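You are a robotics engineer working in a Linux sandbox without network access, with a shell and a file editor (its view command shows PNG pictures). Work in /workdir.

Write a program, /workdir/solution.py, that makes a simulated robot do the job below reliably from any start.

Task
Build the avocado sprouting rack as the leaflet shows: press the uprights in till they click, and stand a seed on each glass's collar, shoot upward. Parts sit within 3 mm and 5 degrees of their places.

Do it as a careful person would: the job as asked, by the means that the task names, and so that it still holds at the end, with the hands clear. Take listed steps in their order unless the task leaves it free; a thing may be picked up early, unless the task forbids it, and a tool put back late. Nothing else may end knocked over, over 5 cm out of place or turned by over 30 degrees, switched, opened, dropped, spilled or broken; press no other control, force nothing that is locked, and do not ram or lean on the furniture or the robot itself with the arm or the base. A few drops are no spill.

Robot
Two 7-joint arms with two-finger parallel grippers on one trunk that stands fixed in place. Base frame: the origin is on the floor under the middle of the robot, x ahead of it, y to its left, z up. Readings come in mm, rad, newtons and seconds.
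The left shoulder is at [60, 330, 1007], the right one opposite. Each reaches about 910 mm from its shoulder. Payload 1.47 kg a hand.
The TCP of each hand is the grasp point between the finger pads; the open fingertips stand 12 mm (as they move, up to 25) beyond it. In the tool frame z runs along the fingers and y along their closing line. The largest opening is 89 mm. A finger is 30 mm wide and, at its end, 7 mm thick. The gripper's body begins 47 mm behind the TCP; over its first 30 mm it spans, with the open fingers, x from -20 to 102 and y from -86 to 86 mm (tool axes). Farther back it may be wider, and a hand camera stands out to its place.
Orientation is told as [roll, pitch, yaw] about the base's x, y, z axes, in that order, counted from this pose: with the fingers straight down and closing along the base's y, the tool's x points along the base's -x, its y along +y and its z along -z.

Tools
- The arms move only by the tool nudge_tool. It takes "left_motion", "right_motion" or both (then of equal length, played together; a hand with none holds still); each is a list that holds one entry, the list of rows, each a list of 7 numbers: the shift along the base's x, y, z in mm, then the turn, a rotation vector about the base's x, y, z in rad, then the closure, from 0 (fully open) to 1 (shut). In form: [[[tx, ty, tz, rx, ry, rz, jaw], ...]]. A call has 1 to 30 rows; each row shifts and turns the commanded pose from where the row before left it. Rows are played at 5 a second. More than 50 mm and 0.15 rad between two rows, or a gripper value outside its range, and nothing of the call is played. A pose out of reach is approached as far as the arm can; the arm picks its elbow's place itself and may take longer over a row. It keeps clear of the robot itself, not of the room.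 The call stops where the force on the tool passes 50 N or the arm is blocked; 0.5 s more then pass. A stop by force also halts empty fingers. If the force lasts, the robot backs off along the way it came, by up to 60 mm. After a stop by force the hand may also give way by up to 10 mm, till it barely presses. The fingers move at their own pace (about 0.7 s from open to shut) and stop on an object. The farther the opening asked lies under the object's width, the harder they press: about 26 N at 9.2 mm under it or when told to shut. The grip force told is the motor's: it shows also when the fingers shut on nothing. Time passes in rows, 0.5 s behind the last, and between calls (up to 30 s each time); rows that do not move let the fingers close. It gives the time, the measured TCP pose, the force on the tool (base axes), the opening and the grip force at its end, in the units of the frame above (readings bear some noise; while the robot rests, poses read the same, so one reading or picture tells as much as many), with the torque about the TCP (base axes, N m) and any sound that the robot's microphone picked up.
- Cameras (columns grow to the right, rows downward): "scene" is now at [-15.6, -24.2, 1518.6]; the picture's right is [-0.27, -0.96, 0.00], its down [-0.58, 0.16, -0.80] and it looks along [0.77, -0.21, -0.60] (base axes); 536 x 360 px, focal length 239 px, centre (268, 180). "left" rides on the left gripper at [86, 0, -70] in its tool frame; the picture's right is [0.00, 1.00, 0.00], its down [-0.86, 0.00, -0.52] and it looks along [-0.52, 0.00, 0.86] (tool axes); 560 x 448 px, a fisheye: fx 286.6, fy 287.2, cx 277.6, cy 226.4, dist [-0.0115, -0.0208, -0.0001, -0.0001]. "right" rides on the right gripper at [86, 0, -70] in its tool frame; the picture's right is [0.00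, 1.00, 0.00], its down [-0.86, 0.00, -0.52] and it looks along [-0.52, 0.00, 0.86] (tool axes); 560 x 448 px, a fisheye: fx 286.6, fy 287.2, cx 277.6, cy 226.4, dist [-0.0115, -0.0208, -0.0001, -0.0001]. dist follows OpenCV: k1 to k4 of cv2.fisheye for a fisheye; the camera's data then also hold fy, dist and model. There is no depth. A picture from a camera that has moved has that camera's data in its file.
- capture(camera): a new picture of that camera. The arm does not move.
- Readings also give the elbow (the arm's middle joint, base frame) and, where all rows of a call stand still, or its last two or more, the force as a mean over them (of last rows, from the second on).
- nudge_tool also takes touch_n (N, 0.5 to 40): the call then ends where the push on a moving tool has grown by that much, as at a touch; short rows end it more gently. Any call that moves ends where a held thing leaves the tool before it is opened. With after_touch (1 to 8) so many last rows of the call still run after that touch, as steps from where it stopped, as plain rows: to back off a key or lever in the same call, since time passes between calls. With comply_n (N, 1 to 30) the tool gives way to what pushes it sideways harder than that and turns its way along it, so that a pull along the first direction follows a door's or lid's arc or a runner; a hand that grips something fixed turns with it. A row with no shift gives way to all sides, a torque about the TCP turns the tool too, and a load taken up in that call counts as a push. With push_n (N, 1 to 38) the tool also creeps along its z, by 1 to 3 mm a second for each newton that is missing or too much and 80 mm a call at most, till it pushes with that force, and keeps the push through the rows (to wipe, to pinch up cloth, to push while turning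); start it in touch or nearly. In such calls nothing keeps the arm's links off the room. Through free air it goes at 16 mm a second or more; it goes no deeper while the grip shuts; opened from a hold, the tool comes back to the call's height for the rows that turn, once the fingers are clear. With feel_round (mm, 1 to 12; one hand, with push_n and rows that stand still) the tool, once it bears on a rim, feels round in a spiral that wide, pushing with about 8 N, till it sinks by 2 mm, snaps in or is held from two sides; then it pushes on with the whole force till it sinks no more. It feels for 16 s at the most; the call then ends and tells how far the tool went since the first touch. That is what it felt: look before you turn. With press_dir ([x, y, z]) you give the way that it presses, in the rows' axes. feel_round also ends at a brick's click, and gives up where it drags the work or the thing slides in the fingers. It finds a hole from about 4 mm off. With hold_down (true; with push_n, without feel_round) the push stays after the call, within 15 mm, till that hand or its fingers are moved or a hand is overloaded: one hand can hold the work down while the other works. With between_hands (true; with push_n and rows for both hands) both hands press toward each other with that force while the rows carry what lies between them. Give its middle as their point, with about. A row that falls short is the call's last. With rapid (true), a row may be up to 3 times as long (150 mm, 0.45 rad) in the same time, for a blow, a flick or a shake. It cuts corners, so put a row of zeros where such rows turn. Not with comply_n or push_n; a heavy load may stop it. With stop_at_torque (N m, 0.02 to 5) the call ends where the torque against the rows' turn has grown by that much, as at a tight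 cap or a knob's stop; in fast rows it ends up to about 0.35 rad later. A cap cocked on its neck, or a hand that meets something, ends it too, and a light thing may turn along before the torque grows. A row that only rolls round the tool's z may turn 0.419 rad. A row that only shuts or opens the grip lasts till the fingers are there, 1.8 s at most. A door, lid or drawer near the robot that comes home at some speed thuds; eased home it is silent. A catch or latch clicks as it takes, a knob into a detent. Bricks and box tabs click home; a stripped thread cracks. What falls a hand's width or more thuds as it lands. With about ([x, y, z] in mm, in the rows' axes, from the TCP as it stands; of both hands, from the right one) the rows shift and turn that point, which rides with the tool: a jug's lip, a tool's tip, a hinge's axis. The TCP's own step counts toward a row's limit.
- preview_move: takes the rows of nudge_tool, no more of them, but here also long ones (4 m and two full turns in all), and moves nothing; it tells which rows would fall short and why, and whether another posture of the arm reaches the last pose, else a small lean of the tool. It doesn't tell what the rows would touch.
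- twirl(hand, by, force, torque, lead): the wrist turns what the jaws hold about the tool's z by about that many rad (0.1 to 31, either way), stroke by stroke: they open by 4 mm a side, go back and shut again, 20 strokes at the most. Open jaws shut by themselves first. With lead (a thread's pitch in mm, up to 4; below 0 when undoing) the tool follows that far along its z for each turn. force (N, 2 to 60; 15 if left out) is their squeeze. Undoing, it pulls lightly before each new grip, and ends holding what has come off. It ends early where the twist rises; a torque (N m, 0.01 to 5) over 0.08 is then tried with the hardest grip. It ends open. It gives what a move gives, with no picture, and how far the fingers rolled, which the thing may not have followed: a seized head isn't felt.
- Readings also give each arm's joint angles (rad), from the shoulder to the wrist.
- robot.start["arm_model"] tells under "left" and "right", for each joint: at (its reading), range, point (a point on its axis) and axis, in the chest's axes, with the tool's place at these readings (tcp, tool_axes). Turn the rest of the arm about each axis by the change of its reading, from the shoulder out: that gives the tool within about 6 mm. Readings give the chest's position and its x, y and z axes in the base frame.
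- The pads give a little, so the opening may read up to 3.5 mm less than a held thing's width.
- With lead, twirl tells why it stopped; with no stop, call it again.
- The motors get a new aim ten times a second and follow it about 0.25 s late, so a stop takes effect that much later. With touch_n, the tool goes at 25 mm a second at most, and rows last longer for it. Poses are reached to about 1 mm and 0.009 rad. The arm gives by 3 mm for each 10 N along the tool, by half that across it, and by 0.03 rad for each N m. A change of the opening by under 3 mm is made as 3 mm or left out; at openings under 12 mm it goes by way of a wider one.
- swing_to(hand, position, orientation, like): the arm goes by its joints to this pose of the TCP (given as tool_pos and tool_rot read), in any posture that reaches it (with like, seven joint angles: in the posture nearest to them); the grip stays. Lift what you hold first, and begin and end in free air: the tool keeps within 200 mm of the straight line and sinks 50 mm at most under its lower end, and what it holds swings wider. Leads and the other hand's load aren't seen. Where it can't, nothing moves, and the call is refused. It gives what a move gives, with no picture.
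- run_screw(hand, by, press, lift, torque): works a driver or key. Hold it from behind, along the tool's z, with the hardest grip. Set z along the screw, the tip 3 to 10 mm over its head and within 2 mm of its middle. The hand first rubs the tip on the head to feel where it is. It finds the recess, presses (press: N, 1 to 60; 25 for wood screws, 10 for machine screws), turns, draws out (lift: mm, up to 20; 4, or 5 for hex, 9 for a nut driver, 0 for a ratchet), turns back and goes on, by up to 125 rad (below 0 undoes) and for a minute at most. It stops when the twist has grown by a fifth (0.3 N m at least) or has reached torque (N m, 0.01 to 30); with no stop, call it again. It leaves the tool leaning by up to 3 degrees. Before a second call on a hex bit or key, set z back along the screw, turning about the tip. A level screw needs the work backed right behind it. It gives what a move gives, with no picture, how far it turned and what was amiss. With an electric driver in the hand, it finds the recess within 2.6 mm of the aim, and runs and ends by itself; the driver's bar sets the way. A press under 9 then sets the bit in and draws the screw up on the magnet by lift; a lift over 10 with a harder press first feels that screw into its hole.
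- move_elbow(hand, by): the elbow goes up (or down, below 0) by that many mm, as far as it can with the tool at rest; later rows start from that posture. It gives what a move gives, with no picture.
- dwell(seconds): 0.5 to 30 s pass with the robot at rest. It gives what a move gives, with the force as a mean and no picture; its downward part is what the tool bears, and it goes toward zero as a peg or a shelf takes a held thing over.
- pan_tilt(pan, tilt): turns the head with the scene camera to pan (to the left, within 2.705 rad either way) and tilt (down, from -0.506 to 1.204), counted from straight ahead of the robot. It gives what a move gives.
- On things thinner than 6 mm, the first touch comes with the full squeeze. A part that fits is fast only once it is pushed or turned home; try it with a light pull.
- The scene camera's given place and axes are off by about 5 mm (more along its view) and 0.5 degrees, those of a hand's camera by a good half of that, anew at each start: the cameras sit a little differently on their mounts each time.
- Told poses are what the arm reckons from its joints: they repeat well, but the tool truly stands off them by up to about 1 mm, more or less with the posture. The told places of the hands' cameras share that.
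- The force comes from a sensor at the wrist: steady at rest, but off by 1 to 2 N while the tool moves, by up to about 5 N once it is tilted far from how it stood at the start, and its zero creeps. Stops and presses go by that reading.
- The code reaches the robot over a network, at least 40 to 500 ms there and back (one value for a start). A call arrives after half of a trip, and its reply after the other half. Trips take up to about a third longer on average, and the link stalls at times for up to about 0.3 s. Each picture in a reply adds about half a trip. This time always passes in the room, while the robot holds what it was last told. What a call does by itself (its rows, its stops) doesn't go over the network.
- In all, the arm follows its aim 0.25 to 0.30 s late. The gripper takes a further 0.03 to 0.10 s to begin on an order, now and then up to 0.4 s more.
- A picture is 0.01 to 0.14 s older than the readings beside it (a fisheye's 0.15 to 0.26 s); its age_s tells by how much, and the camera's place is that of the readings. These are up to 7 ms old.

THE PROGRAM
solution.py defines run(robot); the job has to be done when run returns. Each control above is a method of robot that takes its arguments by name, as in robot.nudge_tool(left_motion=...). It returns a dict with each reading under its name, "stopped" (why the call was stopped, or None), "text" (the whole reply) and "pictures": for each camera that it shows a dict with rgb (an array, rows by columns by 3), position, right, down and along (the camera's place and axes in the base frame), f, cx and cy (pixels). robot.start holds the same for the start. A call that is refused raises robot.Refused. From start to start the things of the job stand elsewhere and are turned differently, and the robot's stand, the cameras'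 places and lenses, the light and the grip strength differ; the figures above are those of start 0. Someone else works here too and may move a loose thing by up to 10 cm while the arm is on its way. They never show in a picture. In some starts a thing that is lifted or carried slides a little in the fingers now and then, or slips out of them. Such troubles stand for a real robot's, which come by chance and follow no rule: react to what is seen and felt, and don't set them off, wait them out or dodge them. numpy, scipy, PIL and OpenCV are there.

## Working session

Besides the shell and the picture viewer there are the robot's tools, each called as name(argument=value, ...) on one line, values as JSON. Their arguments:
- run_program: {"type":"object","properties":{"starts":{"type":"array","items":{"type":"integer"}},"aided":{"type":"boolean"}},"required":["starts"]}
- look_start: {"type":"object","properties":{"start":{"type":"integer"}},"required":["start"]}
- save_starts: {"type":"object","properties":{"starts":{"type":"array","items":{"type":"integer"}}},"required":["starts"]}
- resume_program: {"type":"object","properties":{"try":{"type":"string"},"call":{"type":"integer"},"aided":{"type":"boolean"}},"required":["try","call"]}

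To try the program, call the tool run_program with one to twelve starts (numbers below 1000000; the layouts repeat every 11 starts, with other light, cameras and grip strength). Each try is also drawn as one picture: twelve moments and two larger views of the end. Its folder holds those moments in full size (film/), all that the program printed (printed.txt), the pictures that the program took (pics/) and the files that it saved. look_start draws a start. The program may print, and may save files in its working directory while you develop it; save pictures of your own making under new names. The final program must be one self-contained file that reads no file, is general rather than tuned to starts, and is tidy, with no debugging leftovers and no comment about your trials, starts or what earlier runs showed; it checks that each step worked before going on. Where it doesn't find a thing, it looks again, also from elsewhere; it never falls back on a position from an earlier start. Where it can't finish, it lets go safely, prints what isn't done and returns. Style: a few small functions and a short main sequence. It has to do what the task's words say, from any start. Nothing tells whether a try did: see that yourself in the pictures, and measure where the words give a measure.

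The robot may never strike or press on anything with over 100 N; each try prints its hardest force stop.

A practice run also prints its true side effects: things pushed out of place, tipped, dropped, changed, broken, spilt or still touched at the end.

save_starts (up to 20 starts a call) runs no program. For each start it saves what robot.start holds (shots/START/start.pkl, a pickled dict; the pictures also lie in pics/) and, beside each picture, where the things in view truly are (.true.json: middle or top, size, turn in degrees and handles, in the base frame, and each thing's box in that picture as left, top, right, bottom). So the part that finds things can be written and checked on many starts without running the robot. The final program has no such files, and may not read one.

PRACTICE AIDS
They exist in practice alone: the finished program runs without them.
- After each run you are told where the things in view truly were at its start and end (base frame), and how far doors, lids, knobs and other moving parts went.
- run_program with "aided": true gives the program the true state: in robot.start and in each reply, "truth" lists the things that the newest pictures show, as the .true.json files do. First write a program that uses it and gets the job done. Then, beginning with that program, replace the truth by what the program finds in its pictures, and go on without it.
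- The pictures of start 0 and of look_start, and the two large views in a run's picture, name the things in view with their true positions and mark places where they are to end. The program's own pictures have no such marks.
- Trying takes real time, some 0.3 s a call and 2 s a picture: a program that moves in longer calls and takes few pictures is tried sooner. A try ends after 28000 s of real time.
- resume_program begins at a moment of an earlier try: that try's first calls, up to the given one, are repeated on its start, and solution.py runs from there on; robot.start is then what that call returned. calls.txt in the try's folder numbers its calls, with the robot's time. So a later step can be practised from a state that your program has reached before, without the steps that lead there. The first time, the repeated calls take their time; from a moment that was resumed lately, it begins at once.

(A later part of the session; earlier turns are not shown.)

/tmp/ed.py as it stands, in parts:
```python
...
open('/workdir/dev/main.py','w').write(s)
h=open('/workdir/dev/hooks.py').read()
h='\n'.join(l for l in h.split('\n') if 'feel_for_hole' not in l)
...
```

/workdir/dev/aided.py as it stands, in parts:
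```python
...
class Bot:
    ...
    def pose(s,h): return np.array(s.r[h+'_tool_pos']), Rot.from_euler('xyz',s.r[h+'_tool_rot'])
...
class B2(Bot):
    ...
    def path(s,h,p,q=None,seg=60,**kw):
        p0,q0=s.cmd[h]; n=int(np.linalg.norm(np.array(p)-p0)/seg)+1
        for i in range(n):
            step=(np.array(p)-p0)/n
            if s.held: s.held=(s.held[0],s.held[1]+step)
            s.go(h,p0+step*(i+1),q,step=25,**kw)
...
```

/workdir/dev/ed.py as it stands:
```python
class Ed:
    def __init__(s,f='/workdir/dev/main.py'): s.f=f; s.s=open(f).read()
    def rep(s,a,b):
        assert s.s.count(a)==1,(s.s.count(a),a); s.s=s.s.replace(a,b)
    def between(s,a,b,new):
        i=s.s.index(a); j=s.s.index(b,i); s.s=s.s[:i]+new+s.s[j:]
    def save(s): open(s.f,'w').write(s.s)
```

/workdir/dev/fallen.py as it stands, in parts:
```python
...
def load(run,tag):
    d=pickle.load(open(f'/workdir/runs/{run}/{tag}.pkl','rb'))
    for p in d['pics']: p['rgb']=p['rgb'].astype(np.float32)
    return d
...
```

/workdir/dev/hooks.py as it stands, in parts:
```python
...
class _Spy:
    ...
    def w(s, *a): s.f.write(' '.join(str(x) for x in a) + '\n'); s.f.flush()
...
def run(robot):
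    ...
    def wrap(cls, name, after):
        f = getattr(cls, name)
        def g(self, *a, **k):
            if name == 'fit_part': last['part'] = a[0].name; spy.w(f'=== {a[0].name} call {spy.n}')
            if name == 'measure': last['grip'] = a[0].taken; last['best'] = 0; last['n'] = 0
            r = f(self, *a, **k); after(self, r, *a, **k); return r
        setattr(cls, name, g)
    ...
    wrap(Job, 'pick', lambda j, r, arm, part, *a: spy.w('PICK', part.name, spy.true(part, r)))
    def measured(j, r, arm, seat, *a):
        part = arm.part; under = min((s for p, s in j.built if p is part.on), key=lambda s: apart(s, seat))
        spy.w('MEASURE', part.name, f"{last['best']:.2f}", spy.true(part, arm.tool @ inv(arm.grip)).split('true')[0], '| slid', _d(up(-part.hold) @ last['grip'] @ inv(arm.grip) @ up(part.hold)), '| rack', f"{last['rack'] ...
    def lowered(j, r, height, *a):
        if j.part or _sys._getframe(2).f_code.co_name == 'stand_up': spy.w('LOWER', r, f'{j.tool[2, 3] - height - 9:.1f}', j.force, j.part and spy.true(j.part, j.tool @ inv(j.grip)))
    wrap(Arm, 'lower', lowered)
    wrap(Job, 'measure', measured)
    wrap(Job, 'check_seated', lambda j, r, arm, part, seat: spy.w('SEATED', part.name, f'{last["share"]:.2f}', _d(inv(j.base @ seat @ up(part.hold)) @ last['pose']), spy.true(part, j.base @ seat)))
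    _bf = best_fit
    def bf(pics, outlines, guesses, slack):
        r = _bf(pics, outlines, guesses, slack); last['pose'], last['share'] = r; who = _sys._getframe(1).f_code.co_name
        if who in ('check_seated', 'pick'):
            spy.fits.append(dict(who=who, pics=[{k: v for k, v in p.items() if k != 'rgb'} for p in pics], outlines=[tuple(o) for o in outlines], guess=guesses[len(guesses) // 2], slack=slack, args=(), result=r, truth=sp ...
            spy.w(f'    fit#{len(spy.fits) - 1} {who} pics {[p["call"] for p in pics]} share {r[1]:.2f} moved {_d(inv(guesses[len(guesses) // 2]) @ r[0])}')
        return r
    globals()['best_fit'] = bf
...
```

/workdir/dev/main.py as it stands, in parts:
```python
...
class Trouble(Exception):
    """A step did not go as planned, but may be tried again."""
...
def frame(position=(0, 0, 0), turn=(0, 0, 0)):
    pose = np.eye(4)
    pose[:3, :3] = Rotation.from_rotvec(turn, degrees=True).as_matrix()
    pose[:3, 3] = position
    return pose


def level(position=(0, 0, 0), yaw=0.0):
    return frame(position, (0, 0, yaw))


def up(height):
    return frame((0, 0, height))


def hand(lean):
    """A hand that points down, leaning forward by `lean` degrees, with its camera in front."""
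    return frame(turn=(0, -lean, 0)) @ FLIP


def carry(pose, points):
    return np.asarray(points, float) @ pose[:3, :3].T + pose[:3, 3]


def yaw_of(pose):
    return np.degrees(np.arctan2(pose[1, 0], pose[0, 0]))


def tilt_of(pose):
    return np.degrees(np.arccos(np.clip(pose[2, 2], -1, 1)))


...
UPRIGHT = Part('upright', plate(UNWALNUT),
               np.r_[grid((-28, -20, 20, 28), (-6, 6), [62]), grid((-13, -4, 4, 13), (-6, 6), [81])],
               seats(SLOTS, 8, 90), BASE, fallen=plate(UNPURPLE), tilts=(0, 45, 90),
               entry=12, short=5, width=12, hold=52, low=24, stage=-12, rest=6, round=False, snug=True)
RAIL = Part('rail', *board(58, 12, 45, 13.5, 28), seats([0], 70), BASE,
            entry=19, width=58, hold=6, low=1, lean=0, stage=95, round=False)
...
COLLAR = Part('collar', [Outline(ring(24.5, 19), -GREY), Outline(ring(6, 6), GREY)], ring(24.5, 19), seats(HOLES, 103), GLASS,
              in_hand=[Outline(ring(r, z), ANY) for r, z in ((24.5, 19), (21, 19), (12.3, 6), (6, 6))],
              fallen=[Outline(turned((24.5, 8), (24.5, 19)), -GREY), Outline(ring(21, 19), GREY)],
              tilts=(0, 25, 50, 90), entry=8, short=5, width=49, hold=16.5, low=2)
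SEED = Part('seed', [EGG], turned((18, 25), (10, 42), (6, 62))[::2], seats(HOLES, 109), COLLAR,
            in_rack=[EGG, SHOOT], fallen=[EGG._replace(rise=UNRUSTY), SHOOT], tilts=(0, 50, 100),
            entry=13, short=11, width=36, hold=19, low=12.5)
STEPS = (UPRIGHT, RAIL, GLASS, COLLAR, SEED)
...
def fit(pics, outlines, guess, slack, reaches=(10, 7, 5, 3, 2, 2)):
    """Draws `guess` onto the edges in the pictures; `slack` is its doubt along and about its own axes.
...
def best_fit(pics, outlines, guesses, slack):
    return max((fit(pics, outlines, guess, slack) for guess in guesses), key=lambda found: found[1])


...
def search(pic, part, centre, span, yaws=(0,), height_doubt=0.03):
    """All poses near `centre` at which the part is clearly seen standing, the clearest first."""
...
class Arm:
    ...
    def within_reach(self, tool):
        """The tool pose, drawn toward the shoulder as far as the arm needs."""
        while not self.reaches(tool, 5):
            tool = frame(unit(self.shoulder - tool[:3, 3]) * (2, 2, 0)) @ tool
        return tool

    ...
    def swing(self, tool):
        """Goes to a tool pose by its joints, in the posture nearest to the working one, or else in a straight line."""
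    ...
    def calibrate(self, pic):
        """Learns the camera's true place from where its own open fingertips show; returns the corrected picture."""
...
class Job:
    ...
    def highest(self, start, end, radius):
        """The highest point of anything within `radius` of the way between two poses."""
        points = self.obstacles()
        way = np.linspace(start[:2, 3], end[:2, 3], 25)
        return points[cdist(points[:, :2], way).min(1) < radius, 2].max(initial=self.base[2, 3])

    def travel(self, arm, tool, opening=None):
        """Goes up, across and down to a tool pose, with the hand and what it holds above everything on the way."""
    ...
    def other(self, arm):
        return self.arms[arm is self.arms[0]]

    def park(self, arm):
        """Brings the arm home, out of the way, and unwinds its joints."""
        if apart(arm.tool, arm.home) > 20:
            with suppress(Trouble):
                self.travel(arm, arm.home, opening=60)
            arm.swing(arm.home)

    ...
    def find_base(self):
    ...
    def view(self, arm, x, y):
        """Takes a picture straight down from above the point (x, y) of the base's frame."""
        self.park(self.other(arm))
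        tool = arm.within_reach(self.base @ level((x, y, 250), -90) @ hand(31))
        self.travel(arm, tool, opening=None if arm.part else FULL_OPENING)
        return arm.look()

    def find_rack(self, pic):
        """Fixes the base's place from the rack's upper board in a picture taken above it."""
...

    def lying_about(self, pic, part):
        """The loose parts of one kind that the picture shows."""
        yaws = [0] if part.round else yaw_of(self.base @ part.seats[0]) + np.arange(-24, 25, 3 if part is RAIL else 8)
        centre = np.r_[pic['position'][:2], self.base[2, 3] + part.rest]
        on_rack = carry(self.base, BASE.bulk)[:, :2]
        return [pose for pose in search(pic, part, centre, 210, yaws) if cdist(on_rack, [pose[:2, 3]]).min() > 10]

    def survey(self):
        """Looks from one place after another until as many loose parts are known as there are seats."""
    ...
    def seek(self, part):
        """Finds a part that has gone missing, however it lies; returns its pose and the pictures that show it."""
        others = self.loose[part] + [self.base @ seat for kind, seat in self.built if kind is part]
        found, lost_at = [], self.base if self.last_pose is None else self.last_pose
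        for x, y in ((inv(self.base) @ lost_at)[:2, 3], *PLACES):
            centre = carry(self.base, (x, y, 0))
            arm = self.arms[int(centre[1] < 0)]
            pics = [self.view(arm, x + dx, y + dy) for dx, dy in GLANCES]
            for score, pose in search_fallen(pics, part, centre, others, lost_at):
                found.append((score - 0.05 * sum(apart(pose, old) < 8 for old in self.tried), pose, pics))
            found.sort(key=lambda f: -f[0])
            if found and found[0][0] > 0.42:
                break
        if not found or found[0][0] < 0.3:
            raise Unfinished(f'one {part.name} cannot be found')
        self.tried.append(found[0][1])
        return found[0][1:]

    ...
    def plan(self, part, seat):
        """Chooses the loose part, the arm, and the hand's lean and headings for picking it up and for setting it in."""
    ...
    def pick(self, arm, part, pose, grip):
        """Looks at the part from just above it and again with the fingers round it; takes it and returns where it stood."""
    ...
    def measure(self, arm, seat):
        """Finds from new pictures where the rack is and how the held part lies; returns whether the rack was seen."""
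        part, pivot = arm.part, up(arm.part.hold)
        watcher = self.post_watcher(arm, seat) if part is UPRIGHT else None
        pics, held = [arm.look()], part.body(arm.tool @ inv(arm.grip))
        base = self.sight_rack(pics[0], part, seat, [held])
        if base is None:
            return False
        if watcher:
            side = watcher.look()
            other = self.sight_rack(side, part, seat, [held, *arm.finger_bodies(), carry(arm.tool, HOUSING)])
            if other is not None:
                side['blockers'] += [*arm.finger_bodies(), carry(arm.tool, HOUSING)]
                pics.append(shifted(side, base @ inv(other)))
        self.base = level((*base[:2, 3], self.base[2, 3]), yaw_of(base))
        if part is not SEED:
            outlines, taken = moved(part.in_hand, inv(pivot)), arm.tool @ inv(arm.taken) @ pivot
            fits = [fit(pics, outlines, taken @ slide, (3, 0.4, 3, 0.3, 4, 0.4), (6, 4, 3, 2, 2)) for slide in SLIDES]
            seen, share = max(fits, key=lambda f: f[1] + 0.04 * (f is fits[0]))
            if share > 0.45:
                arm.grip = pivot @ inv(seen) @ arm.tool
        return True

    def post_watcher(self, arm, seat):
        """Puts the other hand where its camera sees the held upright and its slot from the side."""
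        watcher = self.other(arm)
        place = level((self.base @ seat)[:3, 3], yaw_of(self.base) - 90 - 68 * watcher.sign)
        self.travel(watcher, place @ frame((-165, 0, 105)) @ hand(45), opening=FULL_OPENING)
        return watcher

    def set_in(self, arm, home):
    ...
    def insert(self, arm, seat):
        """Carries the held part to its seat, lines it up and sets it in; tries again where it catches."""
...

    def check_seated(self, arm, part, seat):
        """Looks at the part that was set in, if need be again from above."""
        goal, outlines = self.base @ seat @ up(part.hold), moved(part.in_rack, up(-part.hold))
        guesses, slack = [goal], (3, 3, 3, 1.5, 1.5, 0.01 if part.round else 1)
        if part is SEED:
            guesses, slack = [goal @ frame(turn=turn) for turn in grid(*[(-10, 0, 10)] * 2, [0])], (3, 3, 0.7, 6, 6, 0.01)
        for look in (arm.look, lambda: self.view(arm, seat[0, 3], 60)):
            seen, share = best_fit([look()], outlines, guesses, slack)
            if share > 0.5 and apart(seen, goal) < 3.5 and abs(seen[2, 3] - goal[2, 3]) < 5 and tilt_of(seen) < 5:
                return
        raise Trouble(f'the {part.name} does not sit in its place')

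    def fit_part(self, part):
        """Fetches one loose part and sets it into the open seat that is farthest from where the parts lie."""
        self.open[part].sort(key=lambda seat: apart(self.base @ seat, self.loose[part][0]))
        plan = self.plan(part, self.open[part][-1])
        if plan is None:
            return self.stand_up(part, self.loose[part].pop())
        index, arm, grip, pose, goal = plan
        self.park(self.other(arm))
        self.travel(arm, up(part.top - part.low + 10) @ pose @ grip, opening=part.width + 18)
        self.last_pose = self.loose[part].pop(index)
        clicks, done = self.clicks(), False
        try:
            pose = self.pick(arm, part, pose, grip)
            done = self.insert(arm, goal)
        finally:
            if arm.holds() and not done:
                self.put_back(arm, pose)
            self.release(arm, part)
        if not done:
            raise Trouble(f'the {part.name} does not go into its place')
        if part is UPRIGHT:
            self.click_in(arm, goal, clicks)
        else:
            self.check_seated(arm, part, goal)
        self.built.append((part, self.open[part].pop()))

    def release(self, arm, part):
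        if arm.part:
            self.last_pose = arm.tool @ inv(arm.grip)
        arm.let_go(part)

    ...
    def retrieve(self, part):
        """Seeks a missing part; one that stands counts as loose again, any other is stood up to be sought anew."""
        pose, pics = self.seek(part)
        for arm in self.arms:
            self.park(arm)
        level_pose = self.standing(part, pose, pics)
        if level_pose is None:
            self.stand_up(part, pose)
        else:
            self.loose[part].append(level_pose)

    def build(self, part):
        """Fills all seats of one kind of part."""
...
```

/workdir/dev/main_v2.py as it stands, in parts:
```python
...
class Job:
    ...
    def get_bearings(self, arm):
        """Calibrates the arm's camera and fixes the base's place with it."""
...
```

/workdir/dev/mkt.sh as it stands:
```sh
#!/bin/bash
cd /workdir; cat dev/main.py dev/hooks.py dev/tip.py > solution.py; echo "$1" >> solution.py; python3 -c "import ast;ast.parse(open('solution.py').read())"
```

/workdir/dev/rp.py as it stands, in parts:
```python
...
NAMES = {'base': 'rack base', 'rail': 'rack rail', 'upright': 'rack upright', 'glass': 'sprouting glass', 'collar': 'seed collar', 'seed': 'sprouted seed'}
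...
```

```bash
cd /workdir; grep -vE "^  \.|^    fit" runs/034_start40/log.txt | tail -24 | cut -c1-180; cat > dev/stand.py <<'E'
import sys; sys.path.insert(0,'/workdir/dev')
from rp import *
P={p.name:p for p in STEPS}
for f in sorted(glob.glob('/workdir/runs/*/seek*.pkl')):
    d=pickle.load(open(f,'rb')); part=P[d['part']]; pose=d['pose']; base=d['base']
    pics=[{**p,'rgb':p['rgb'].astype(np.float32)} for p in d['pics']]
    c=carry(pose,(0,0,part.top/2)); T=[t for t in d['truth'] if t['name']==NAMES[part.name]]
    if not T: continue
    t=min(T,key=lambda t:np.linalg.norm(t['centre']-c))
    if tilt_of(pose)>30: continue
    turn = 0 if part.round else 2
    guesses = [level((*pose[:2, 3], base[2, 3] + rest), yaw_of(pose)) for rest in (0, part.rest)]
    seen, share = best_fit(pics, part.fallen, guesses, (4, 4, 0.03, 0.05, 0.05, 0.01 + turn))
    seen2, share2 = best_fit(pics, part.outlines, guesses, (4, 4, 0.03, 0.05, 0.05, 0.01 + turn))
    as_found = fit(pics, part.fallen, pose, [0.01] * 6, [2])[1]
    print(f[14:],part.name,'true',t['centre'],t['tilt'],'err',c-t['centre'],'dz %.1f tilt %.0f found %.2f fallen %.2f outl %.2f'%(pose[2,3]-seen[2,3],tilt_of(pose),as_found,share,share2))
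E
python3 dev/stand.py; python3 - <<'E'
import glob,re,numpy as np
A=[]
for d in sorted(glob.glob('/workdir/runs/0[23]*')):
    try: L=[l for l in open(d+'/log.txt') if l.startswith('BEARINGS') and 'err' in l][:2]
    except: continue
    if len(L)==2: A.append([float(re.search(r'err \[(.*?)\]',l).group(1).split()[2]) for l in L])
A=np.array(A); print(len(A),A.mean(0),A.std(0),A.mean(1).std(),A.min(0),A.max(0),A.mean(1).min(),A.mean(1).max())
E
```

```text
SOUGHT seed call 264 cpu 134 err [-1.4  3.9  0.4] tilt 105.7/106 true [787.0, -295.0, 769.0] yaw -129.0
STANDING False
RESCUE right L 100 take lean -8 askew 38 put [599.9 -69.1 770.7] tilt 90 askew 85 cpu 135
LOWER False -9.2 [ 0.2 -0.3 -0.3] None
LOWER True 1.0 [ 0.5  0.2 -0.1] err [-0.5 -0.2  0.7] tilt 89.9/90 true [588.0, -40.0, 772.0] yaw 22.0
MATCHES 0.91[592. -36. 771.]t94 0.91[592. -36. 771.]t95 0.90[592. -36. 770.]t94
SOUGHT seed call 296 cpu 176 err [ 1.   0.6 -0.4] tilt 94.0/95 true [591.0, -37.0, 771.0] yaw 24.0
STANDING False
RESCUE right L 60 take lean -34 askew 88 put [588.2 -40.5 753. ] tilt 0 askew 4 cpu 179
LOWER False -8.5 [-0.1 -0.5 -0.1] None
LOWER True -2.9 [ 0.  -0.3  0.7] err [-1.   1.5 -2.8] tilt 0.4/1 true [589.0, -42.0, 785.0] yaw -32.0
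=== seed call 322
PLAN right lean 10 take [588.2 -40.5 753. ] 52 put 2
PICK seed err [-0.7  0.9 -1. ] tilt 0.0/0 true [588.0, -41.0, 785.0] yaw -32.0
MEASURE seed 0.00 err [-0.6  1.4 -1.2] tilt 0.1/0  | slid [ 0. -0. -0.] [0. 0. 0.] | rack 1.00 err [-0.8  1.1 -1.5] 
LOWER True 2.5 [-0.2 -0.4  0.6] err [-0.4  0.4 -0.5] tilt 0.2/0 true [699.0, -73.0, 896.0] yaw -81.0
SEATED seed 0.95 [-0.2  0.9  0.2] [ 0.4 -0.9 -0. ] err [-0.8  1.1 -1. ] tilt 0.0/0 true [699.0, -73.0, 894.0] yaw -80.0
=== seed call 335
PLAN right lean 18 take [ 818.2 -267.2  753. ] 0 put 2
PICK seed err [-0.2  1.1 -1. ] tilt 0.0/0 true [818.0, -270.0, 785.0] yaw 12.0
MEASURE seed 0.00 err [-0.7  1.5 -1.5] tilt 0.3/0  | slid [0. 0. 0.] [0. 0. 0.] | rack 1.00 err [-1.   1.1 -1.5] 
LOWER True 2.5 [ 0.  -0.5  0.8] err [-1.2  1.4 -1.5] tilt 0.4/0 true [702.0, -142.0, 897.0] yaw 14.0
SEATED seed 0.99 [ 0.4 -0.  -0.3] [-0.  -0.6  0.1] err [-1.   1.1 -1. ] tilt 0.0/0 true [702.0, -142.0, 894.0] yaw 13.0
PRINT The rack is built.
026_start11/seek307.pkl collar true [593.0, -26.0, 767.0] 0 err [ 2.5 -0.4  1. ] dz 4.7 tilt 4 found 0.90 fallen 0.68 outl 0.80
026_start11/seek325.pkl collar true [791.0, -173.0, 763.0] 0 err [ 2.2 -0.7  1. ] dz 0.8 tilt 6 found 0.90 fallen 0.89 outl 0.96
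026_start11/seek359.pkl seed true [792.0, -63.0, 785.0] 0 err [ 2.1 -1.  -0.8] dz -0.6 tilt 1 found 0.98 fallen 0.99 outl 1.00
027_start12/seek144.pkl glass true [664.0, 30.0, 826.0] 0 err [-1.3  0.2  1.1] dz 21.7 tilt 1 found 0.64 fallen 0.42 outl 0.34
027_start12/seek57.pkl upright true [645.0, -184.0, 805.0] 6 err [-1.5  0.5  0.6] dz 5.9 tilt 6 found 0.68 fallen 0.39 outl 0.42
027_start12/seek78.pkl upright true [794.0, -71.0, 794.0] 0 err [-1.9  0.4  0.7] dz 0.7 tilt 1 found 0.79 fallen 0.81 outl 0.92
029_start25/seek187.pkl upright true [586.0, 272.0, 800.0] 0 err [ 0.4 -0.2 -1.4] dz -1.2 tilt 1 found 0.72 fallen 0.69 outl 0.85
029_start26/seek404.pkl seed true [673.0, -370.0, 785.0] 0 err [ 0.5  2.1 -1.2] dz -1.1 tilt 0 found 0.98 fallen 0.98 outl 1.00
029_start27/seek124.pkl rail true [585.0, -6.0, 760.0] 0 err [ 0.2 -1.3 -0.9] dz 0.4 tilt 1 found 0.98 fallen 0.98 outl 0.98
029_start29/seek341.pkl seed true [611.0, 137.0, 785.0] 0 err [-0.6  0.1 -0.8] dz -0.9 tilt 1 found 0.95 fallen 0.97 outl 0.89
029_start30/seek174.pkl collar true [652.0, -329.0, 763.0] 0 err [-0.6 -0.5  0.4] dz 0.5 tilt 4 found 0.91 fallen 0.91 outl 0.94
029_start34/seek463.pkl seed true [599.0, 34.0, 785.0] 0 err [ 0.4  0.2 -2.3] dz -1.0 tilt 1 found 0.94 fallen 0.96 outl 0.95
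029_start35/seek322.pkl seed true [582.0, -30.0, 785.0] 0 err [-0.2  0.7 -1. ] dz -0.4 tilt 0 found 0.97 fallen 0.98 outl 0.99
029_start36/seek89.pkl rail true [587.0, -68.0, 760.0] 0 err [ 0.3  1.3 -0.8] dz -0.0 tilt 0 found 0.96 fallen 0.96 outl 0.96
034_start29/seek230.pkl seed true [731.0, -362.0, 785.0] 0 err [ 0.9  1.5 -2. ] dz -1.9 tilt 0 found 0.99 fallen 1.00 outl 0.98
034_start29/seek275.pkl seed true [816.0, -268.0, 785.0] 0 err [ 1.1  1.  -0.6] dz -0.5 tilt 0 found 0.97 fallen 0.99 outl 1.00
034_start30/seek87.pkl rail true [568.0, -60.0, 760.0] 0 err [-1.1  0.  -0.4] dz 0.5 tilt 1 found 0.98 fallen 0.97 outl 0.97
034_start34/seek116.pkl glass true [683.0, 242.0, 806.0] 0 err [-0.2 -0.2  2.7] dz 4.1 tilt 1 found 0.60 fallen 0.48 outl 0.87
034_start40/seek137.pkl glass true [766.0, 201.0, 806.0] 0 err [-0.1 -0.2  3.1] dz 4.1 tilt 1 found 0.67 fallen 0.61 outl 0.94
40 [-0.695  -0.7525] [0.43124819 0.54634582] 0.3413186744085357 [-1.7 -2.3] [0.2 0.1] -1.45 -0.05
```

```bash
cd /workdir; python3 - <<'E'
import glob,re
n=0
for d in sorted(glob.glob('runs/0*')):
    try: L=open(d+'/log.txt').read().split('\n')
    except: continue
    part=None; last=None; prev=''
    for i,l in enumerate(L):
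        if l.startswith('==='): part=l.split()[1]
        if l.startswith(('PICK','MEASURE','LOWER','RESCUE')): last=l.split()[0]
        if l.startswith('  .') and 'left the tool' in l:
            m=re.search(r'n(\d+) d(\[.*?\]).*-> (\[.*?\])',l); r=re.search(r'row (\d+)',l)
            s=next((x for x in L[i:] if x.startswith(('SOUGHT','==='))),'')
            print(d[5:],part,'after',last,'row',r and r.group(1),'of',m and m.group(1),m and m.group(3), re.sub(r'.*tilt','tilt',s)[:60] if s.startswith('SOUGHT') else '')
E
```

```text
019_start5 rail after PICK row 6 of 8 [608.8, -42.5, 901.2] 
022_start10 glass after PICK row 5 of 18 [751.8, 266.7, 982.3] 
022_start6 upright after PICK row 16 of 19 [706.7, -228.8, 893.2] 
022_start7 glass after PICK row 6 of 14 [664.6, 178.0, 970.8] 
026_start11 None after PICK row 15 of 16 [703.8, -99.4, 850.0] tilt 151.5/148 true [852.0, -144.0, 794.0] yaw -95.0
029_start27 seed after LOWER row 6 of 10 [817.7, -330.6, 926.6] tilt 104.0/106 true [793.0, -282.0, 768.0] yaw -45.0
033_start26 upright after PICK row 17 of 19 [711.0, -225.0, 878.7] tilt 90.7/90 true [690.0, -151.0, 780.0] yaw -175.0
034_start29 seed after PICK row 5 of 16 [812.1, -269.7, 927.7] tilt 0.2/0 true [816.0, -268.0, 785.0] yaw 11.0
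034_start34 glass after PICK row 5 of 20 [671.8, 241.7, 983.0] tilt 0.7/0 true [683.0, 242.0, 806.0] yaw -95.0
034_start40 glass after PICK row 5 of 15 [749.7, 196.3, 985.8] tilt 0.8/0 true [766.0, 201.0, 806.0] yaw -97.0
034_start40 seed after PICK row 7 of 16 [733.6, -249.8, 968.1] tilt 105.7/106 true [787.0, -295.0, 769.0] yaw -129.0
```

```bash
cd /workdir; cat dev/tip.py; for r in 022_start10 022_start7; do grep -vE "^  \.|^    fit" runs/$r/log.txt | grep -A6 "left the tool" | cut -c1-250; done; for r in 027_start12 028_start13 028_start14; do echo "## $r"; grep -vE "^  \.|^    fit" runs/$r/log.txt | grep -E "TIP|SOUGHT|RESCUE|PRINT|STANDING" | cut -c1-200; done
```

```text
def _test(robot):
    job = Job(robot); rng = np.random.default_rng(int(robot.start['right_tool_pos'][0] * 10)); ends = []
    for arm in job.arms: arm.swing(arm.home)
    job.find_base()
    for arm in job.arms: job.find_rack(arm.calibrate(job.view(arm, 40 * arm.sign, 20)))
    job.survey()
    def tip_over(part):
        index, arm, grip, pose, goal = job.plan(part, job.open[part][0]); job.park(job.other(arm))
        job.travel(arm, up(part.top - part.low + 10) @ pose @ grip, opening=part.width + 18); job.last_pose = job.loose[part].pop(index)
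        try:
            pose = job.pick(arm, part, pose, grip); was = (inv(job.base) @ pose)[:2, 3]
            xy = was if rng.random() < 0.4 and part is not UPRIGHT else (rng.uniform(-30, 150) * np.sign(was[0]), rng.uniform(0, 110) if part in (UPRIGHT, RAIL) else rng.uniform(85, 110))
            to = job.base @ level((*xy, 0), yaw_of(pose) - yaw_of(job.base) + rng.uniform(-30, 30))
            h = job.highest(to, to, part.radius + 10) - to[2, 3] + 20
            turn = (rng.choice([-1, 1]) * rng.uniform(30, 42), rng.uniform(-5, 25), 0) if part is not RAIL else (0, 0, 0)
            job.travel(arm, arm.within_reach(to @ up(h + part.top / 2) @ frame(turn=turn) @ up(-part.top / 2) @ arm.grip))
        finally:
            job.release(arm, part); robot.dwell(seconds=2); job.park(arm)
    su = job.stand_up
    def both_ends(part, pose, *a):
        if part is GLASS and tilt_of(pose) > 45 and _ENDS:
            for q in (pose, pose @ up(104) @ frame(turn=(180, 0, 0))):
                try:
                    arm, grip, q, spot = job.plan_rescue(part, q, up(0)); job.swoop(arm, up(40) @ q @ grip, opening=60)
                    p = arm.look(); ends.append(dict(pic={**p, 'rgb': p['rgb'].astype(np.uint8)}, pose=q)); job.swoop(arm, arm.home)
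                except (Trouble, Unfinished) as t: print('ends', t); job.park(arm)
            _pk.dump(ends, open('ends.pkl', 'wb'))
        return su(part, pose, *a)
    job.stand_up = both_ends
    for part in STEPS:
        for k in range(_TIPS.get(part.name, 0)):
            robot.w('#### TIP', part.name, robot.n)
            try: tip_over(part)
            except Trouble as t: print('tip:', t)
            for _ in range(4):
                if len(job.loose[part]) == len(job.open[part]): break
                try: job.retrieve(part)
                except Trouble as t: print('T:', t); [job.park(a) for a in job.arms]
                except Unfinished as t: print('U:', t); return
            else: print('gave up', part.name); return
        if part.name in _BUILD: job.build(part)
PRINT Looking again: the left arm was stopped in row 5 (left hand): the held thing left the tool; the commanded pose is now the measured one.
SURVEY glass [array([767.4, 187.8, 753.2]), array([687.9, 183.4, 753.2]), array([762.8, 264.3, 753.2])]
=== glass seat [-35.   0.   7.] call 113
PLAN left lean 38 take [762.8 264.3 753.2] -10 put -37
PICK glass err [-0.  -0.2 -0.8] tilt 0.0/1 true [762.0, 264.0, 806.0] yaw -97.0
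MEASURE glass 0.96 err [ 0.3  0.1 -1.4] tilt 0.7/1  | slid [ 0.2  0.3 -0.2] [ 0.7 -0.1  0. ] | rack 0.93 err [ 0.6  0.8 -0.8] 
LOWER True -0.2 [-0.7 -0.1  0.2] err [ 0.8  0.3 -1. ] tilt 0.4/0 true [706.0, -92.0, 813.0] yaw -123.0
PRINT Looking again: the left arm was stopped in row 6 (left hand): the held thing left the tool; the commanded pose is now the measured one.
SURVEY glass []
PRINT Not done: 1 x glass, 4 x collar, 4 x seed (no loose glass can be found).
## 027_start12
#### TIP upright 18
SOUGHT upright call 41 cpu 198 err [-1.7  0.3 -0.1] tilt 92.6/90 true [723.0, -157.0, 780.0] yaw -174.0
STANDING False
PRINT U: a fallen upright is out of reach
#### TIP upright 41
SOUGHT upright call 57 cpu 287 err [-1.5  0.5  0.6] tilt 6.1/6 true [645.0, -184.0, 805.0] yaw -117.0
STANDING False
RESCUE right L 30 take lean 27 askew 49 put [793.  -71.4 753.4] tilt 0 askew 44 cpu 287
SOUGHT upright call 78 cpu 380 err [-1.9  0.4  0.7] tilt 0.7/0 true [794.0, -71.0, 794.0] yaw -117.0
STANDING True
#### TIP glass 78
SOUGHT glass call 144 cpu 1000 err [-1.3  0.2  1.1] tilt 1.0/0 true [664.0, 30.0, 826.0] yaw -116.0
STANDING False
RESCUE right L 20 take lean 20 askew 1 put [ 798.7 -181.3  753.4] tilt 0 askew 2 cpu 1003
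SOUGHT glass call 171 cpu 1167 err [-2.5  0.4  1.2] tilt 179.2/0 true [800.0, -181.0, 806.0] yaw -133.0
STANDING False
PRINT U: a fallen glass is out of reach
#### TIP glass 171
PRINT tip: the left arm was kept from its aim
PRINT T: the left arm was kept from its aim
SOUGHT glass call 238 cpu 1821 err [-2.5  0.9  1.4] tilt 179.0/0 true [800.0, -181.0, 806.0] yaw -133.0
STANDING False
PRINT U: a fallen glass is out of reach
#### TIP glass 238
SOUGHT glass call 255 cpu 1903 err [-1.2  0.5  0.6] tilt 68.8/111 true [758.0, 32.0, 792.0] yaw -70.0
STANDING False
RESCUE left L 55 take lean -14 askew 148 put [787.2  38.4 753.4] tilt 0 askew 5 cpu 1905
PRINT T: the left arm cannot swing to its aim
SOUGHT glass call 276 cpu 1954 err [-1.4  0.6  1.1] tilt 89.3/90 true [743.0, 32.0, 795.0] yaw -86.0
STANDING False
PRINT U: a fallen glass is out of reach
## 028_start13
#### TIP upright 22
SOUGHT upright call 46 cpu 154 err [-0.9  0.3  1.3] tilt 83.7/90 true [592.0, 16.0, 772.0] yaw -8.0
STANDING False
RESCUE right L 75 take lean -9 askew 57 put [694.6  63.7 772.3] tilt 0 askew 29 cpu 155
#### TIP glass 129
SOUGHT glass call 206 cpu 655 err [-133.4   28.1   84.4] tilt 89.8/0 true [691.0, 233.0, 806.0] yaw -90.0
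STANDING False
RESCUE left L 80 take lean -10 askew 77 put [585.2  -6.2 752.3] tilt 0 askew 3 cpu 662
RESCUE left L 85 take lean -5 askew 93 put [585.2  -6.2 752.3] tilt 0 askew 3 cpu 666
RESCUE left L 80 take lean -10 askew 77 put [585.2  -6.2 752.3] tilt 0 askew 3 cpu 673
PRINT T: the glass is not where it was seen
SOUGHT glass call 293 cpu 1190 err [-52.4  31.2  61.2] tilt 32.0/0 true [691.0, 233.0, 806.0] yaw -90.0
STANDING False
RESCUE right L 30 take lean 62 askew 29 put [585.2  -6.2 752.3] tilt 0 askew 2 cpu 1198
PRINT T: the glass is not in the fingers
SOUGHT glass call 368 cpu 1658 err [-39.4 -29.  -34.3] tilt 88.9/0 true [691.0, 313.0, 806.0] yaw -90.0
STANDING False
RESCUE left L 80 take lean -9 askew 91 put [585.2  -6.2 752.3] tilt 0 askew 3 cpu 1661
PRINT ends the left arm was kept from its aim
RESCUE left L 95 take lean 4 askew 81 put [585.2  -6.2 752.3] tilt 0 askew 3 cpu 1664
PRINT ends the left arm was kept from its aim
RESCUE left L 80 take lean -9 askew 91 put [585.2  -6.2 752.3] tilt 0 askew 3 cpu 1667
PRINT T: the left arm was kept from its aim
SOUGHT glass call 453 cpu 2171 err [ -64.5 -132.6  -35.8] tilt 88.8/0 true [691.0, 233.0, 806.0] yaw -90.0
STANDING False
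RESCUE right L 90 take lean 1 askew 49 put [585.2  -6.2 752.3] tilt 0 askew 2 cpu 2176
RESCUE left L 90 take lean -1 askew 65 put [585.2  -6.2 752.3] tilt 0 askew 3 cpu 2181
RESCUE right L 90 take lean 1 askew 49 put [585.2  -6.2 752.3] tilt 0 askew 2 cpu 2185
PRINT T: the glass is not in the fingers
PRINT gave up glass
## 028_start14
#### TIP upright 22
SOUGHT upright call 98 cpu 622 err [ 238.6 -242.5   20.8] tilt 46.3/90 true [667.0, 59.0, 780.0] yaw 5.0
STANDING False
PRINT U: a fallen upright is out of reach
```

```bash
cd /workdir; python3 - <<'E'
import sys; sys.path.insert(0,'dev')
from ed import Ed
e=Ed()
e.rep("entry=12, short=5, width=12","entry=12, short=8, width=12")
e.rep("seen, share = best_fit(pics, part.fallen, guesses, (4, 4, 0.03, 0.05, 0.05, 0.01 + turn))","seen, share = best_fit(pics, part.outlines, guesses, (4, 4, 0.03, 0.05, 0.05, 0.01 + turn))")
e.rep('''    def lying_about(self, pic, part):''','''    def get_bearings(self):
        """Finds the rack's base with the head's camera and then, closely, with the camera of each hand."""
        self.find_base()
        heights = []
        for arm in self.arms:
            self.find_rack(arm.calibrate(self.view(arm, 40 * arm.sign, 20)))
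            heights.append(self.base[2, 3])
        self.base[2, 3] = np.mean(heights)

    def lying_about(self, pic, part):''')
e.rep('''        job.find_base()
        for arm in job.arms:
            job.find_rack(arm.calibrate(job.view(arm, 40 * arm.sign, 20)))
''','''        job.get_bearings()
''')
e.rep('''    def check_seated(self, arm, part, seat):
        """Looks at the part that was set in, if need be again from above."""
''','''    def seated(self, arm, part, seat):
        """Whether the part is seen in its seat, from where the hand is or else from above."""
''')
e.rep('''                return
        raise Trouble(f'the {part.name} does not sit in its place')
''','''                return True
        return False

    def inspect(self, part):
        """Opens again the seats of those collars or seeds that have been knocked out of place."""
        for index, (kind, seat) in reversed(list(enumerate(self.built))):
            if kind is part and part in (COLLAR, SEED) and not self.seated(self.nearer_arm(seat[:3, 3]), part, seat):
                self.open[part].append(self.built.pop(index)[1])
''')
e.rep('''        else:
            self.check_seated(arm, part, goal)
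''','''        elif not self.seated(arm, part, goal):
            raise Trouble(f'the {part.name} does not sit in its place')
''')
e.rep('''    def park(self, arm):''','''    def nearer_arm(self, point):
        """The arm on whose side a point of the base's frame lies."""
        return self.arms[int(carry(self.base, point)[1] < 0)]

    def park(self, arm):''')
e.rep('''            centre = carry(self.base, (x, y, 0))
            arm = self.arms[int(centre[1] < 0)]
''','''            centre, arm = carry(self.base, (x, y, 0)), self.nearer_arm((x, y, 0))
''')
e.rep('''        pose, pics = self.seek(part)
''','''        self.inspect(part)
        pose, pics = self.seek(part)
''')
e.save()
e=Ed('/workdir/dev/hooks.py')
e.rep("wrap(Job, 'check_seated', lambda j, r, arm, part, seat: spy.w('SEATED', part.name,","wrap(Job, 'seated', lambda j, r, arm, part, seat: spy.w('SEATED', r, part.name,")
e.rep("if who in ('check_seated', 'pick'):","if who in ('seated', 'pick'):")
e.save()
E
cat > dev/tip.py <<'E'

def _test(robot):
    job = Job(robot); rng = np.random.default_rng(int(robot.start['right_tool_pos'][0] * 10) + _SEED)
    for arm in job.arms: arm.swing(arm.home)
    job.get_bearings()
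    job.survey()
    def tip_over(part):
        index, arm, grip, pose, goal = job.plan(part, job.open[part][0]); job.park(job.other(arm))
        job.travel(arm, up(part.top - part.low + 10) @ pose @ grip, opening=part.width + 18); job.last_pose = job.loose[part].pop(index)
        try:
            pose = job.pick(arm, part, pose, grip)
            stage = job.base @ frame((0, part.stage, part.entry + 30)) @ goal
            k = rng.uniform(0, 1) if rng.random() < 0.6 else rng.uniform(0, 0.15)
            to = level(pose[:3, 3] * (1 - k) + stage[:3, 3] * k, yaw_of(pose))
            to[2, 3] = job.highest(to, to, part.radius + 10) + 15 + rng.uniform(0, 30)
            turn = (rng.uniform(-12, 12), rng.choice([-1, 1]) * rng.uniform(*_TILT), 0) if part is not RAIL else (0, 0, 0)
            job.travel(arm, arm.within_reach(to @ up(part.top / 2) @ frame(turn=turn) @ up(-part.top / 2) @ arm.grip))
        finally:
            job.release(arm, part); robot.dwell(seconds=2); job.park(arm)
    for part in STEPS:
        for k in range(_TIPS.get(part.name, 0)):
            robot.w('#### TIP', part.name, robot.n)
            try: tip_over(part)
            except Trouble as t: print('tip:', t)
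            for _ in range(5):
                if len(job.loose[part]) == len(job.open[part]): break
                try: job.retrieve(part)
                except Trouble as t: print('T:', t); [job.park(a) for a in job.arms]
                except Unfinished as t: print('U:', t); return
            else: print('gave up', part.name); return
            if part is not UPRIGHT and part is not RAIL and len(job.open[part]) > 1:
                try: job.fit_part(part)
                except Trouble as t: print('F:', t); [job.park(a) for a in job.arms]
        if part.name in _BUILD: job.build(part)
        else: break
E
bash dev/mkt.sh "_SEED=0; _TILT=(12,24); _TIPS=dict(glass=3); _BUILD=('upright','rail')"
```

```text
(no output)
```

run_program(starts=[41,42,43,44], aided=true)

```text
start 41: the program ran to its end; ended at 503 s after 195 calls; force stops 0; side effects: none; picture: runs/035_start41/film.png
truly, at the start (base frame, mm): rack base middle [699.0, -30.0, 764.0], turned -90.0 degrees; sprouting glass middle [692.0, 210.0, 806.0], turned -90.0 degrees; sprouting glass middle [691.0, 290.0, 806.0], turned -90.0 degrees; sprouting glass middle [772.0, 211.0, 806.0], turned -90.0 degrees; sprouting glass middle [771.0, 291.0, 806.0], turned -90.0 degrees; rack rail middle [589.0, -30.0, 760.0], turned -90.0 degrees; seed collar middle [590.0, -265.0, 763.0], turned -90.0 degrees; sprouted seed middle [746.0, -264.0, 785.0], turned -90.0 degrees; seed collar middle [591.0, -350.0, 763.0], turned -90.0 degrees; sprouted seed middle [747.0, -334.0, 785.0], turned -40.0 degrees; seed collar middle [672.0, -265.0, 763.0], turned -90.0 degrees; sprouted seed middle [814.0, -264.0, 785.0], turned 10.0 degrees; seed collar middle [673.0, -350.0,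 763.0], turned -90.0 degrees; sprouted seed middle [815.0, -334.0, 785.0], turned 60.0 degrees; rack upright middle [594.0, 282.0, 800.0], turned -90.0 degrees; rack upright middle [595.0, 218.0, 800.0], turned -90.0 degrees
truly, at the end (base frame, mm): rack base middle [698.0, -30.0, 764.0], turned -90.0 degrees; sprouting glass middle [700.0, -65.0, 813.0], turned -82.0 degrees; sprouting glass middle [700.0, -134.0, 813.0], turned -130.0 degrees; sprouting glass middle [772.0, 211.0, 806.0], turned -90.0 degrees; sprouting glass middle [699.0, 5.0, 813.0], turned -50.0 degrees; rack rail middle [699.0, -29.0, 830.0], turned -90.0 degrees; seed collar middle [590.0, -265.0, 763.0], turned -90.0 degrees; sprouted seed middle [746.0, -264.0, 785.0], turned -90.0 degrees; seed collar middle [591.0, -350.0, 763.0], turned -90.0 degrees; sprouted seed middle [747.0, -334.0, 785.0], turned -40.0 degrees; seed collar middle [672.0, -265.0, 763.0], turned -90.0 degrees; sprouted seed middle [814.0, -264.0, 785.0], turned 10.0 degrees; seed collar middle [673.0, -350.0, 763.0], turned -90.0 degrees; sprouted seed middle [815.0, -334.0, 785.0], turned 60.0 degrees; rack upright middle [697.0, 120.0, 803.0], turned -90.0 degrees; rack upright middle [699.0, -180.0, 803.0], turned -90.0 degrees

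start 42: the program ran to its end; ended at 990 s after 291 calls; force stops 0; side effects: none; picture: runs/035_start42/film.png
truly, at the start (base frame, mm): rack base middle [710.0, -78.0, 764.0], turned -88.0 degrees; sprouting glass middle [695.0, 161.0, 806.0], turned -88.0 degrees; sprouting glass middle [692.0, 241.0, 806.0], turned -88.0 degrees; sprouting glass middle [775.0, 165.0, 806.0], turned -88.0 degrees; sprouting glass middle [772.0, 244.0, 806.0], turned -88.0 degrees; rack rail middle [600.0, -83.0, 760.0], turned -88.0 degrees; seed collar middle [610.0, -318.0, 763.0], turned -88.0 degrees; sprouted seed middle [766.0, -311.0, 785.0], turned -88.0 degrees; seed collar middle [614.0, -403.0, 763.0], turned -88.0 degrees; sprouted seed middle [769.0, -381.0, 785.0], turned -38.0 degrees; seed collar middle [692.0, -314.0, 763.0], turned -88.0 degrees; sprouted seed middle [834.0, -308.0, 785.0], turned 12.0 degrees; seed collar middle [696.0, -399.0, 763.0], turned -88.0 degrees; sprouted seed middle [837.0, -378.0, 785.0], turned 62.0 degrees; rack upright middle [596.0, 229.0, 800.0], turned -88.0 degrees; rack upright middle [598.0, 165.0, 800.0], turned -88.0 degrees
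truly, at the end (base frame, mm): rack base middle [710.0, -78.0, 764.0], turned -88.0 degrees; sprouting glass middle [709.0, -42.0, 813.0], turned -72.0 degrees; sprouting glass middle [594.0, 28.0, 806.0], turned 132.0 degrees; sprouting glass middle [712.0, -114.0, 813.0], turned -118.0 degrees; sprouting glass middle [714.0, -182.0, 813.0], turned -115.0 degrees; rack rail middle [710.0, -78.0, 830.0], turned -88.0 degrees; seed collar middle [610.0, -318.0, 763.0], turned -88.0 degrees; sprouted seed middle [766.0, -311.0, 785.0], turned -88.0 degrees; seed collar middle [614.0, -403.0, 763.0], turned -88.0 degrees; sprouted seed middle [769.0, -381.0, 785.0], turned -38.0 degrees; seed collar middle [692.0, -314.0, 763.0], turned -88.0 degrees; sprouted seed middle [834.0, -308.0, 785.0], turned 12.0 degrees; seed collar middle [696.0, -399.0, 763.0], turned -88.0 degrees; sprouted seed middle [837.0, -378.0, 785.0], turned 62.0 degrees; rack upright middle [704.0, 71.0, 803.0], turned -88.0 degrees; rack upright middle [716.0, -228.0, 803.0], turned -88.0 degrees

start 43: the program ran to its end; ended at 427 s after 169 calls; force stops 0; side effects: none; picture: runs/035_start43/film.png
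truly, at the start (base frame, mm): rack base middle [704.0, -57.0, 764.0], turned -87.0 degrees; sprouting glass middle [687.0, 183.0, 806.0], turned -87.0 degrees; sprouting glass middle [683.0, 262.0, 806.0], turned -87.0 degrees; sprouting glass middle [767.0, 186.0, 806.0], turned -87.0 degrees; sprouting glass middle [763.0, 266.0, 806.0], turned -87.0 degrees; rack rail middle [594.0, -62.0, 760.0], turned -87.0 degrees; seed collar middle [605.0, -297.0, 763.0], turned -87.0 degrees; sprouted seed middle [761.0, -289.0, 785.0], turned -87.0 degrees; seed collar middle [609.0, -382.0, 763.0], turned -87.0 degrees; sprouted seed middle [764.0, -359.0, 785.0], turned -37.0 degrees; seed collar middle [687.0, -293.0, 763.0], turned -87.0 degrees; sprouted seed middle [829.0, -286.0, 785.0], turned 13.0 degrees; seed collar middle [691.0, -378.0, 763.0], turned -87.0 degrees; sprouted seed middle [832.0, -356.0, 785.0], turned 63.0 degrees; rack upright middle [586.0, 250.0, 800.0], turned -87.0 degrees; rack upright middle [589.0, 186.0, 800.0], turned -87.0 degrees
truly, at the end (base frame, mm): rack base middle [703.0, -57.0, 764.0], turned -87.0 degrees; sprouting glass middle [687.0, 183.0, 806.0], turned -87.0 degrees; sprouting glass middle [589.0, 47.0, 806.0], turned 102.0 degrees; sprouting glass middle [768.0, 183.0, 806.0], turned -88.0 degrees; sprouting glass middle [710.0, -161.0, 813.0], turned -114.0 degrees; rack rail middle [703.0, -56.0, 830.0], turned -87.0 degrees; seed collar middle [605.0, -297.0, 763.0], turned -87.0 degrees; sprouted seed middle [761.0, -289.0, 785.0], turned -87.0 degrees; seed collar middle [609.0, -382.0, 763.0], turned -87.0 degrees; sprouted seed middle [764.0, -359.0, 785.0], turned -37.0 degrees; seed collar middle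 [687.0, -293.0, 763.0], turned -87.0 degrees; sprouted seed middle [829.0, -286.0, 785.0], turned 13.0 degrees; seed collar middle [691.0, -378.0, 763.0], turned -87.0 degrees; sprouted seed middle [832.0, -356.0, 785.0], turned 63.0 degrees; rack upright middle [696.0, 93.0, 803.0], turned -87.0 degrees; rack upright middle [711.0, -207.0, 803.0], turned -86.0 degrees
[169] U: a fallen glass is out of reach

start 44: the program ran to its end; ended at 576 s after 243 calls; force stops 0; side effects: none; picture: runs/035_start44/film.png
truly, at the start (base frame, mm): rack base middle [702.0, -64.0, 764.0], turned -90.0 degrees; sprouting glass middle [695.0, 176.0, 806.0], turned -90.0 degrees; sprouting glass middle [695.0, 256.0, 806.0], turned -90.0 degrees; sprouting glass middle [775.0, 176.0, 806.0], turned -90.0 degrees; sprouting glass middle [775.0, 256.0, 806.0], turned -90.0 degrees; rack rail middle [592.0, -65.0, 760.0], turned -90.0 degrees; seed collar middle [594.0, -300.0, 763.0], turned -90.0 degrees; sprouted seed middle [750.0, -299.0, 785.0], turned -90.0 degrees; seed collar middle [594.0, -385.0, 763.0], turned -90.0 degrees; sprouted seed middle [750.0, -369.0, 785.0], turned -40.0 degrees; seed collar middle [676.0, -300.0, 763.0], turned -90.0 degrees; sprouted seed middle [818.0, -299.0, 785.0], turned 10.0 degrees; seed collar middle [676.0, -385.0, 763.0], turned -90.0 degrees; sprouted seed middle [818.0, -369.0, 785.0], turned 60.0 degrees; rack upright middle [598.0, 247.0, 800.0], turned -90.0 degrees; rack upright middle [598.0, 183.0, 800.0], turned -90.0 degrees
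truly, at the end (base frame, mm): rack base middle [701.0, -64.0, 764.0], turned -90.0 degrees; sprouting glass middle [701.0, -28.0, 813.0], turned -102.0 degrees; sprouting glass middle [702.0, -169.0, 813.0], turned -122.0 degrees; sprouting glass middle [701.0, -98.0, 813.0], turned -120.0 degrees; sprouting glass middle [592.0, 47.0, 806.0], turned -21.0 degrees; rack rail middle [701.0, -64.0, 830.0], turned -90.0 degrees; seed collar middle [594.0, -300.0, 763.0], turned -90.0 degrees; sprouted seed middle [750.0, -299.0, 785.0], turned -90.0 degrees; seed collar middle [594.0, -385.0, 763.0], turned -90.0 degrees; sprouted seed middle [750.0, -369.0, 785.0], turned -40.0 degrees; seed collar middle [676.0, -300.0, 763.0], turned -90.0 degrees; sprouted seed middle [818.0, -299.0, 785.0], turned 10.0 degrees; seed collar middle [676.0, -385.0, 763.0], turned -90.0 degrees; sprouted seed middle [818.0, -369.0, 785.0], turned 60.0 degrees; rack upright middle [701.0, 86.0, 803.0], turned -90.0 degrees; rack upright middle [701.0, -214.0, 803.0], turned -89.0 degrees
```

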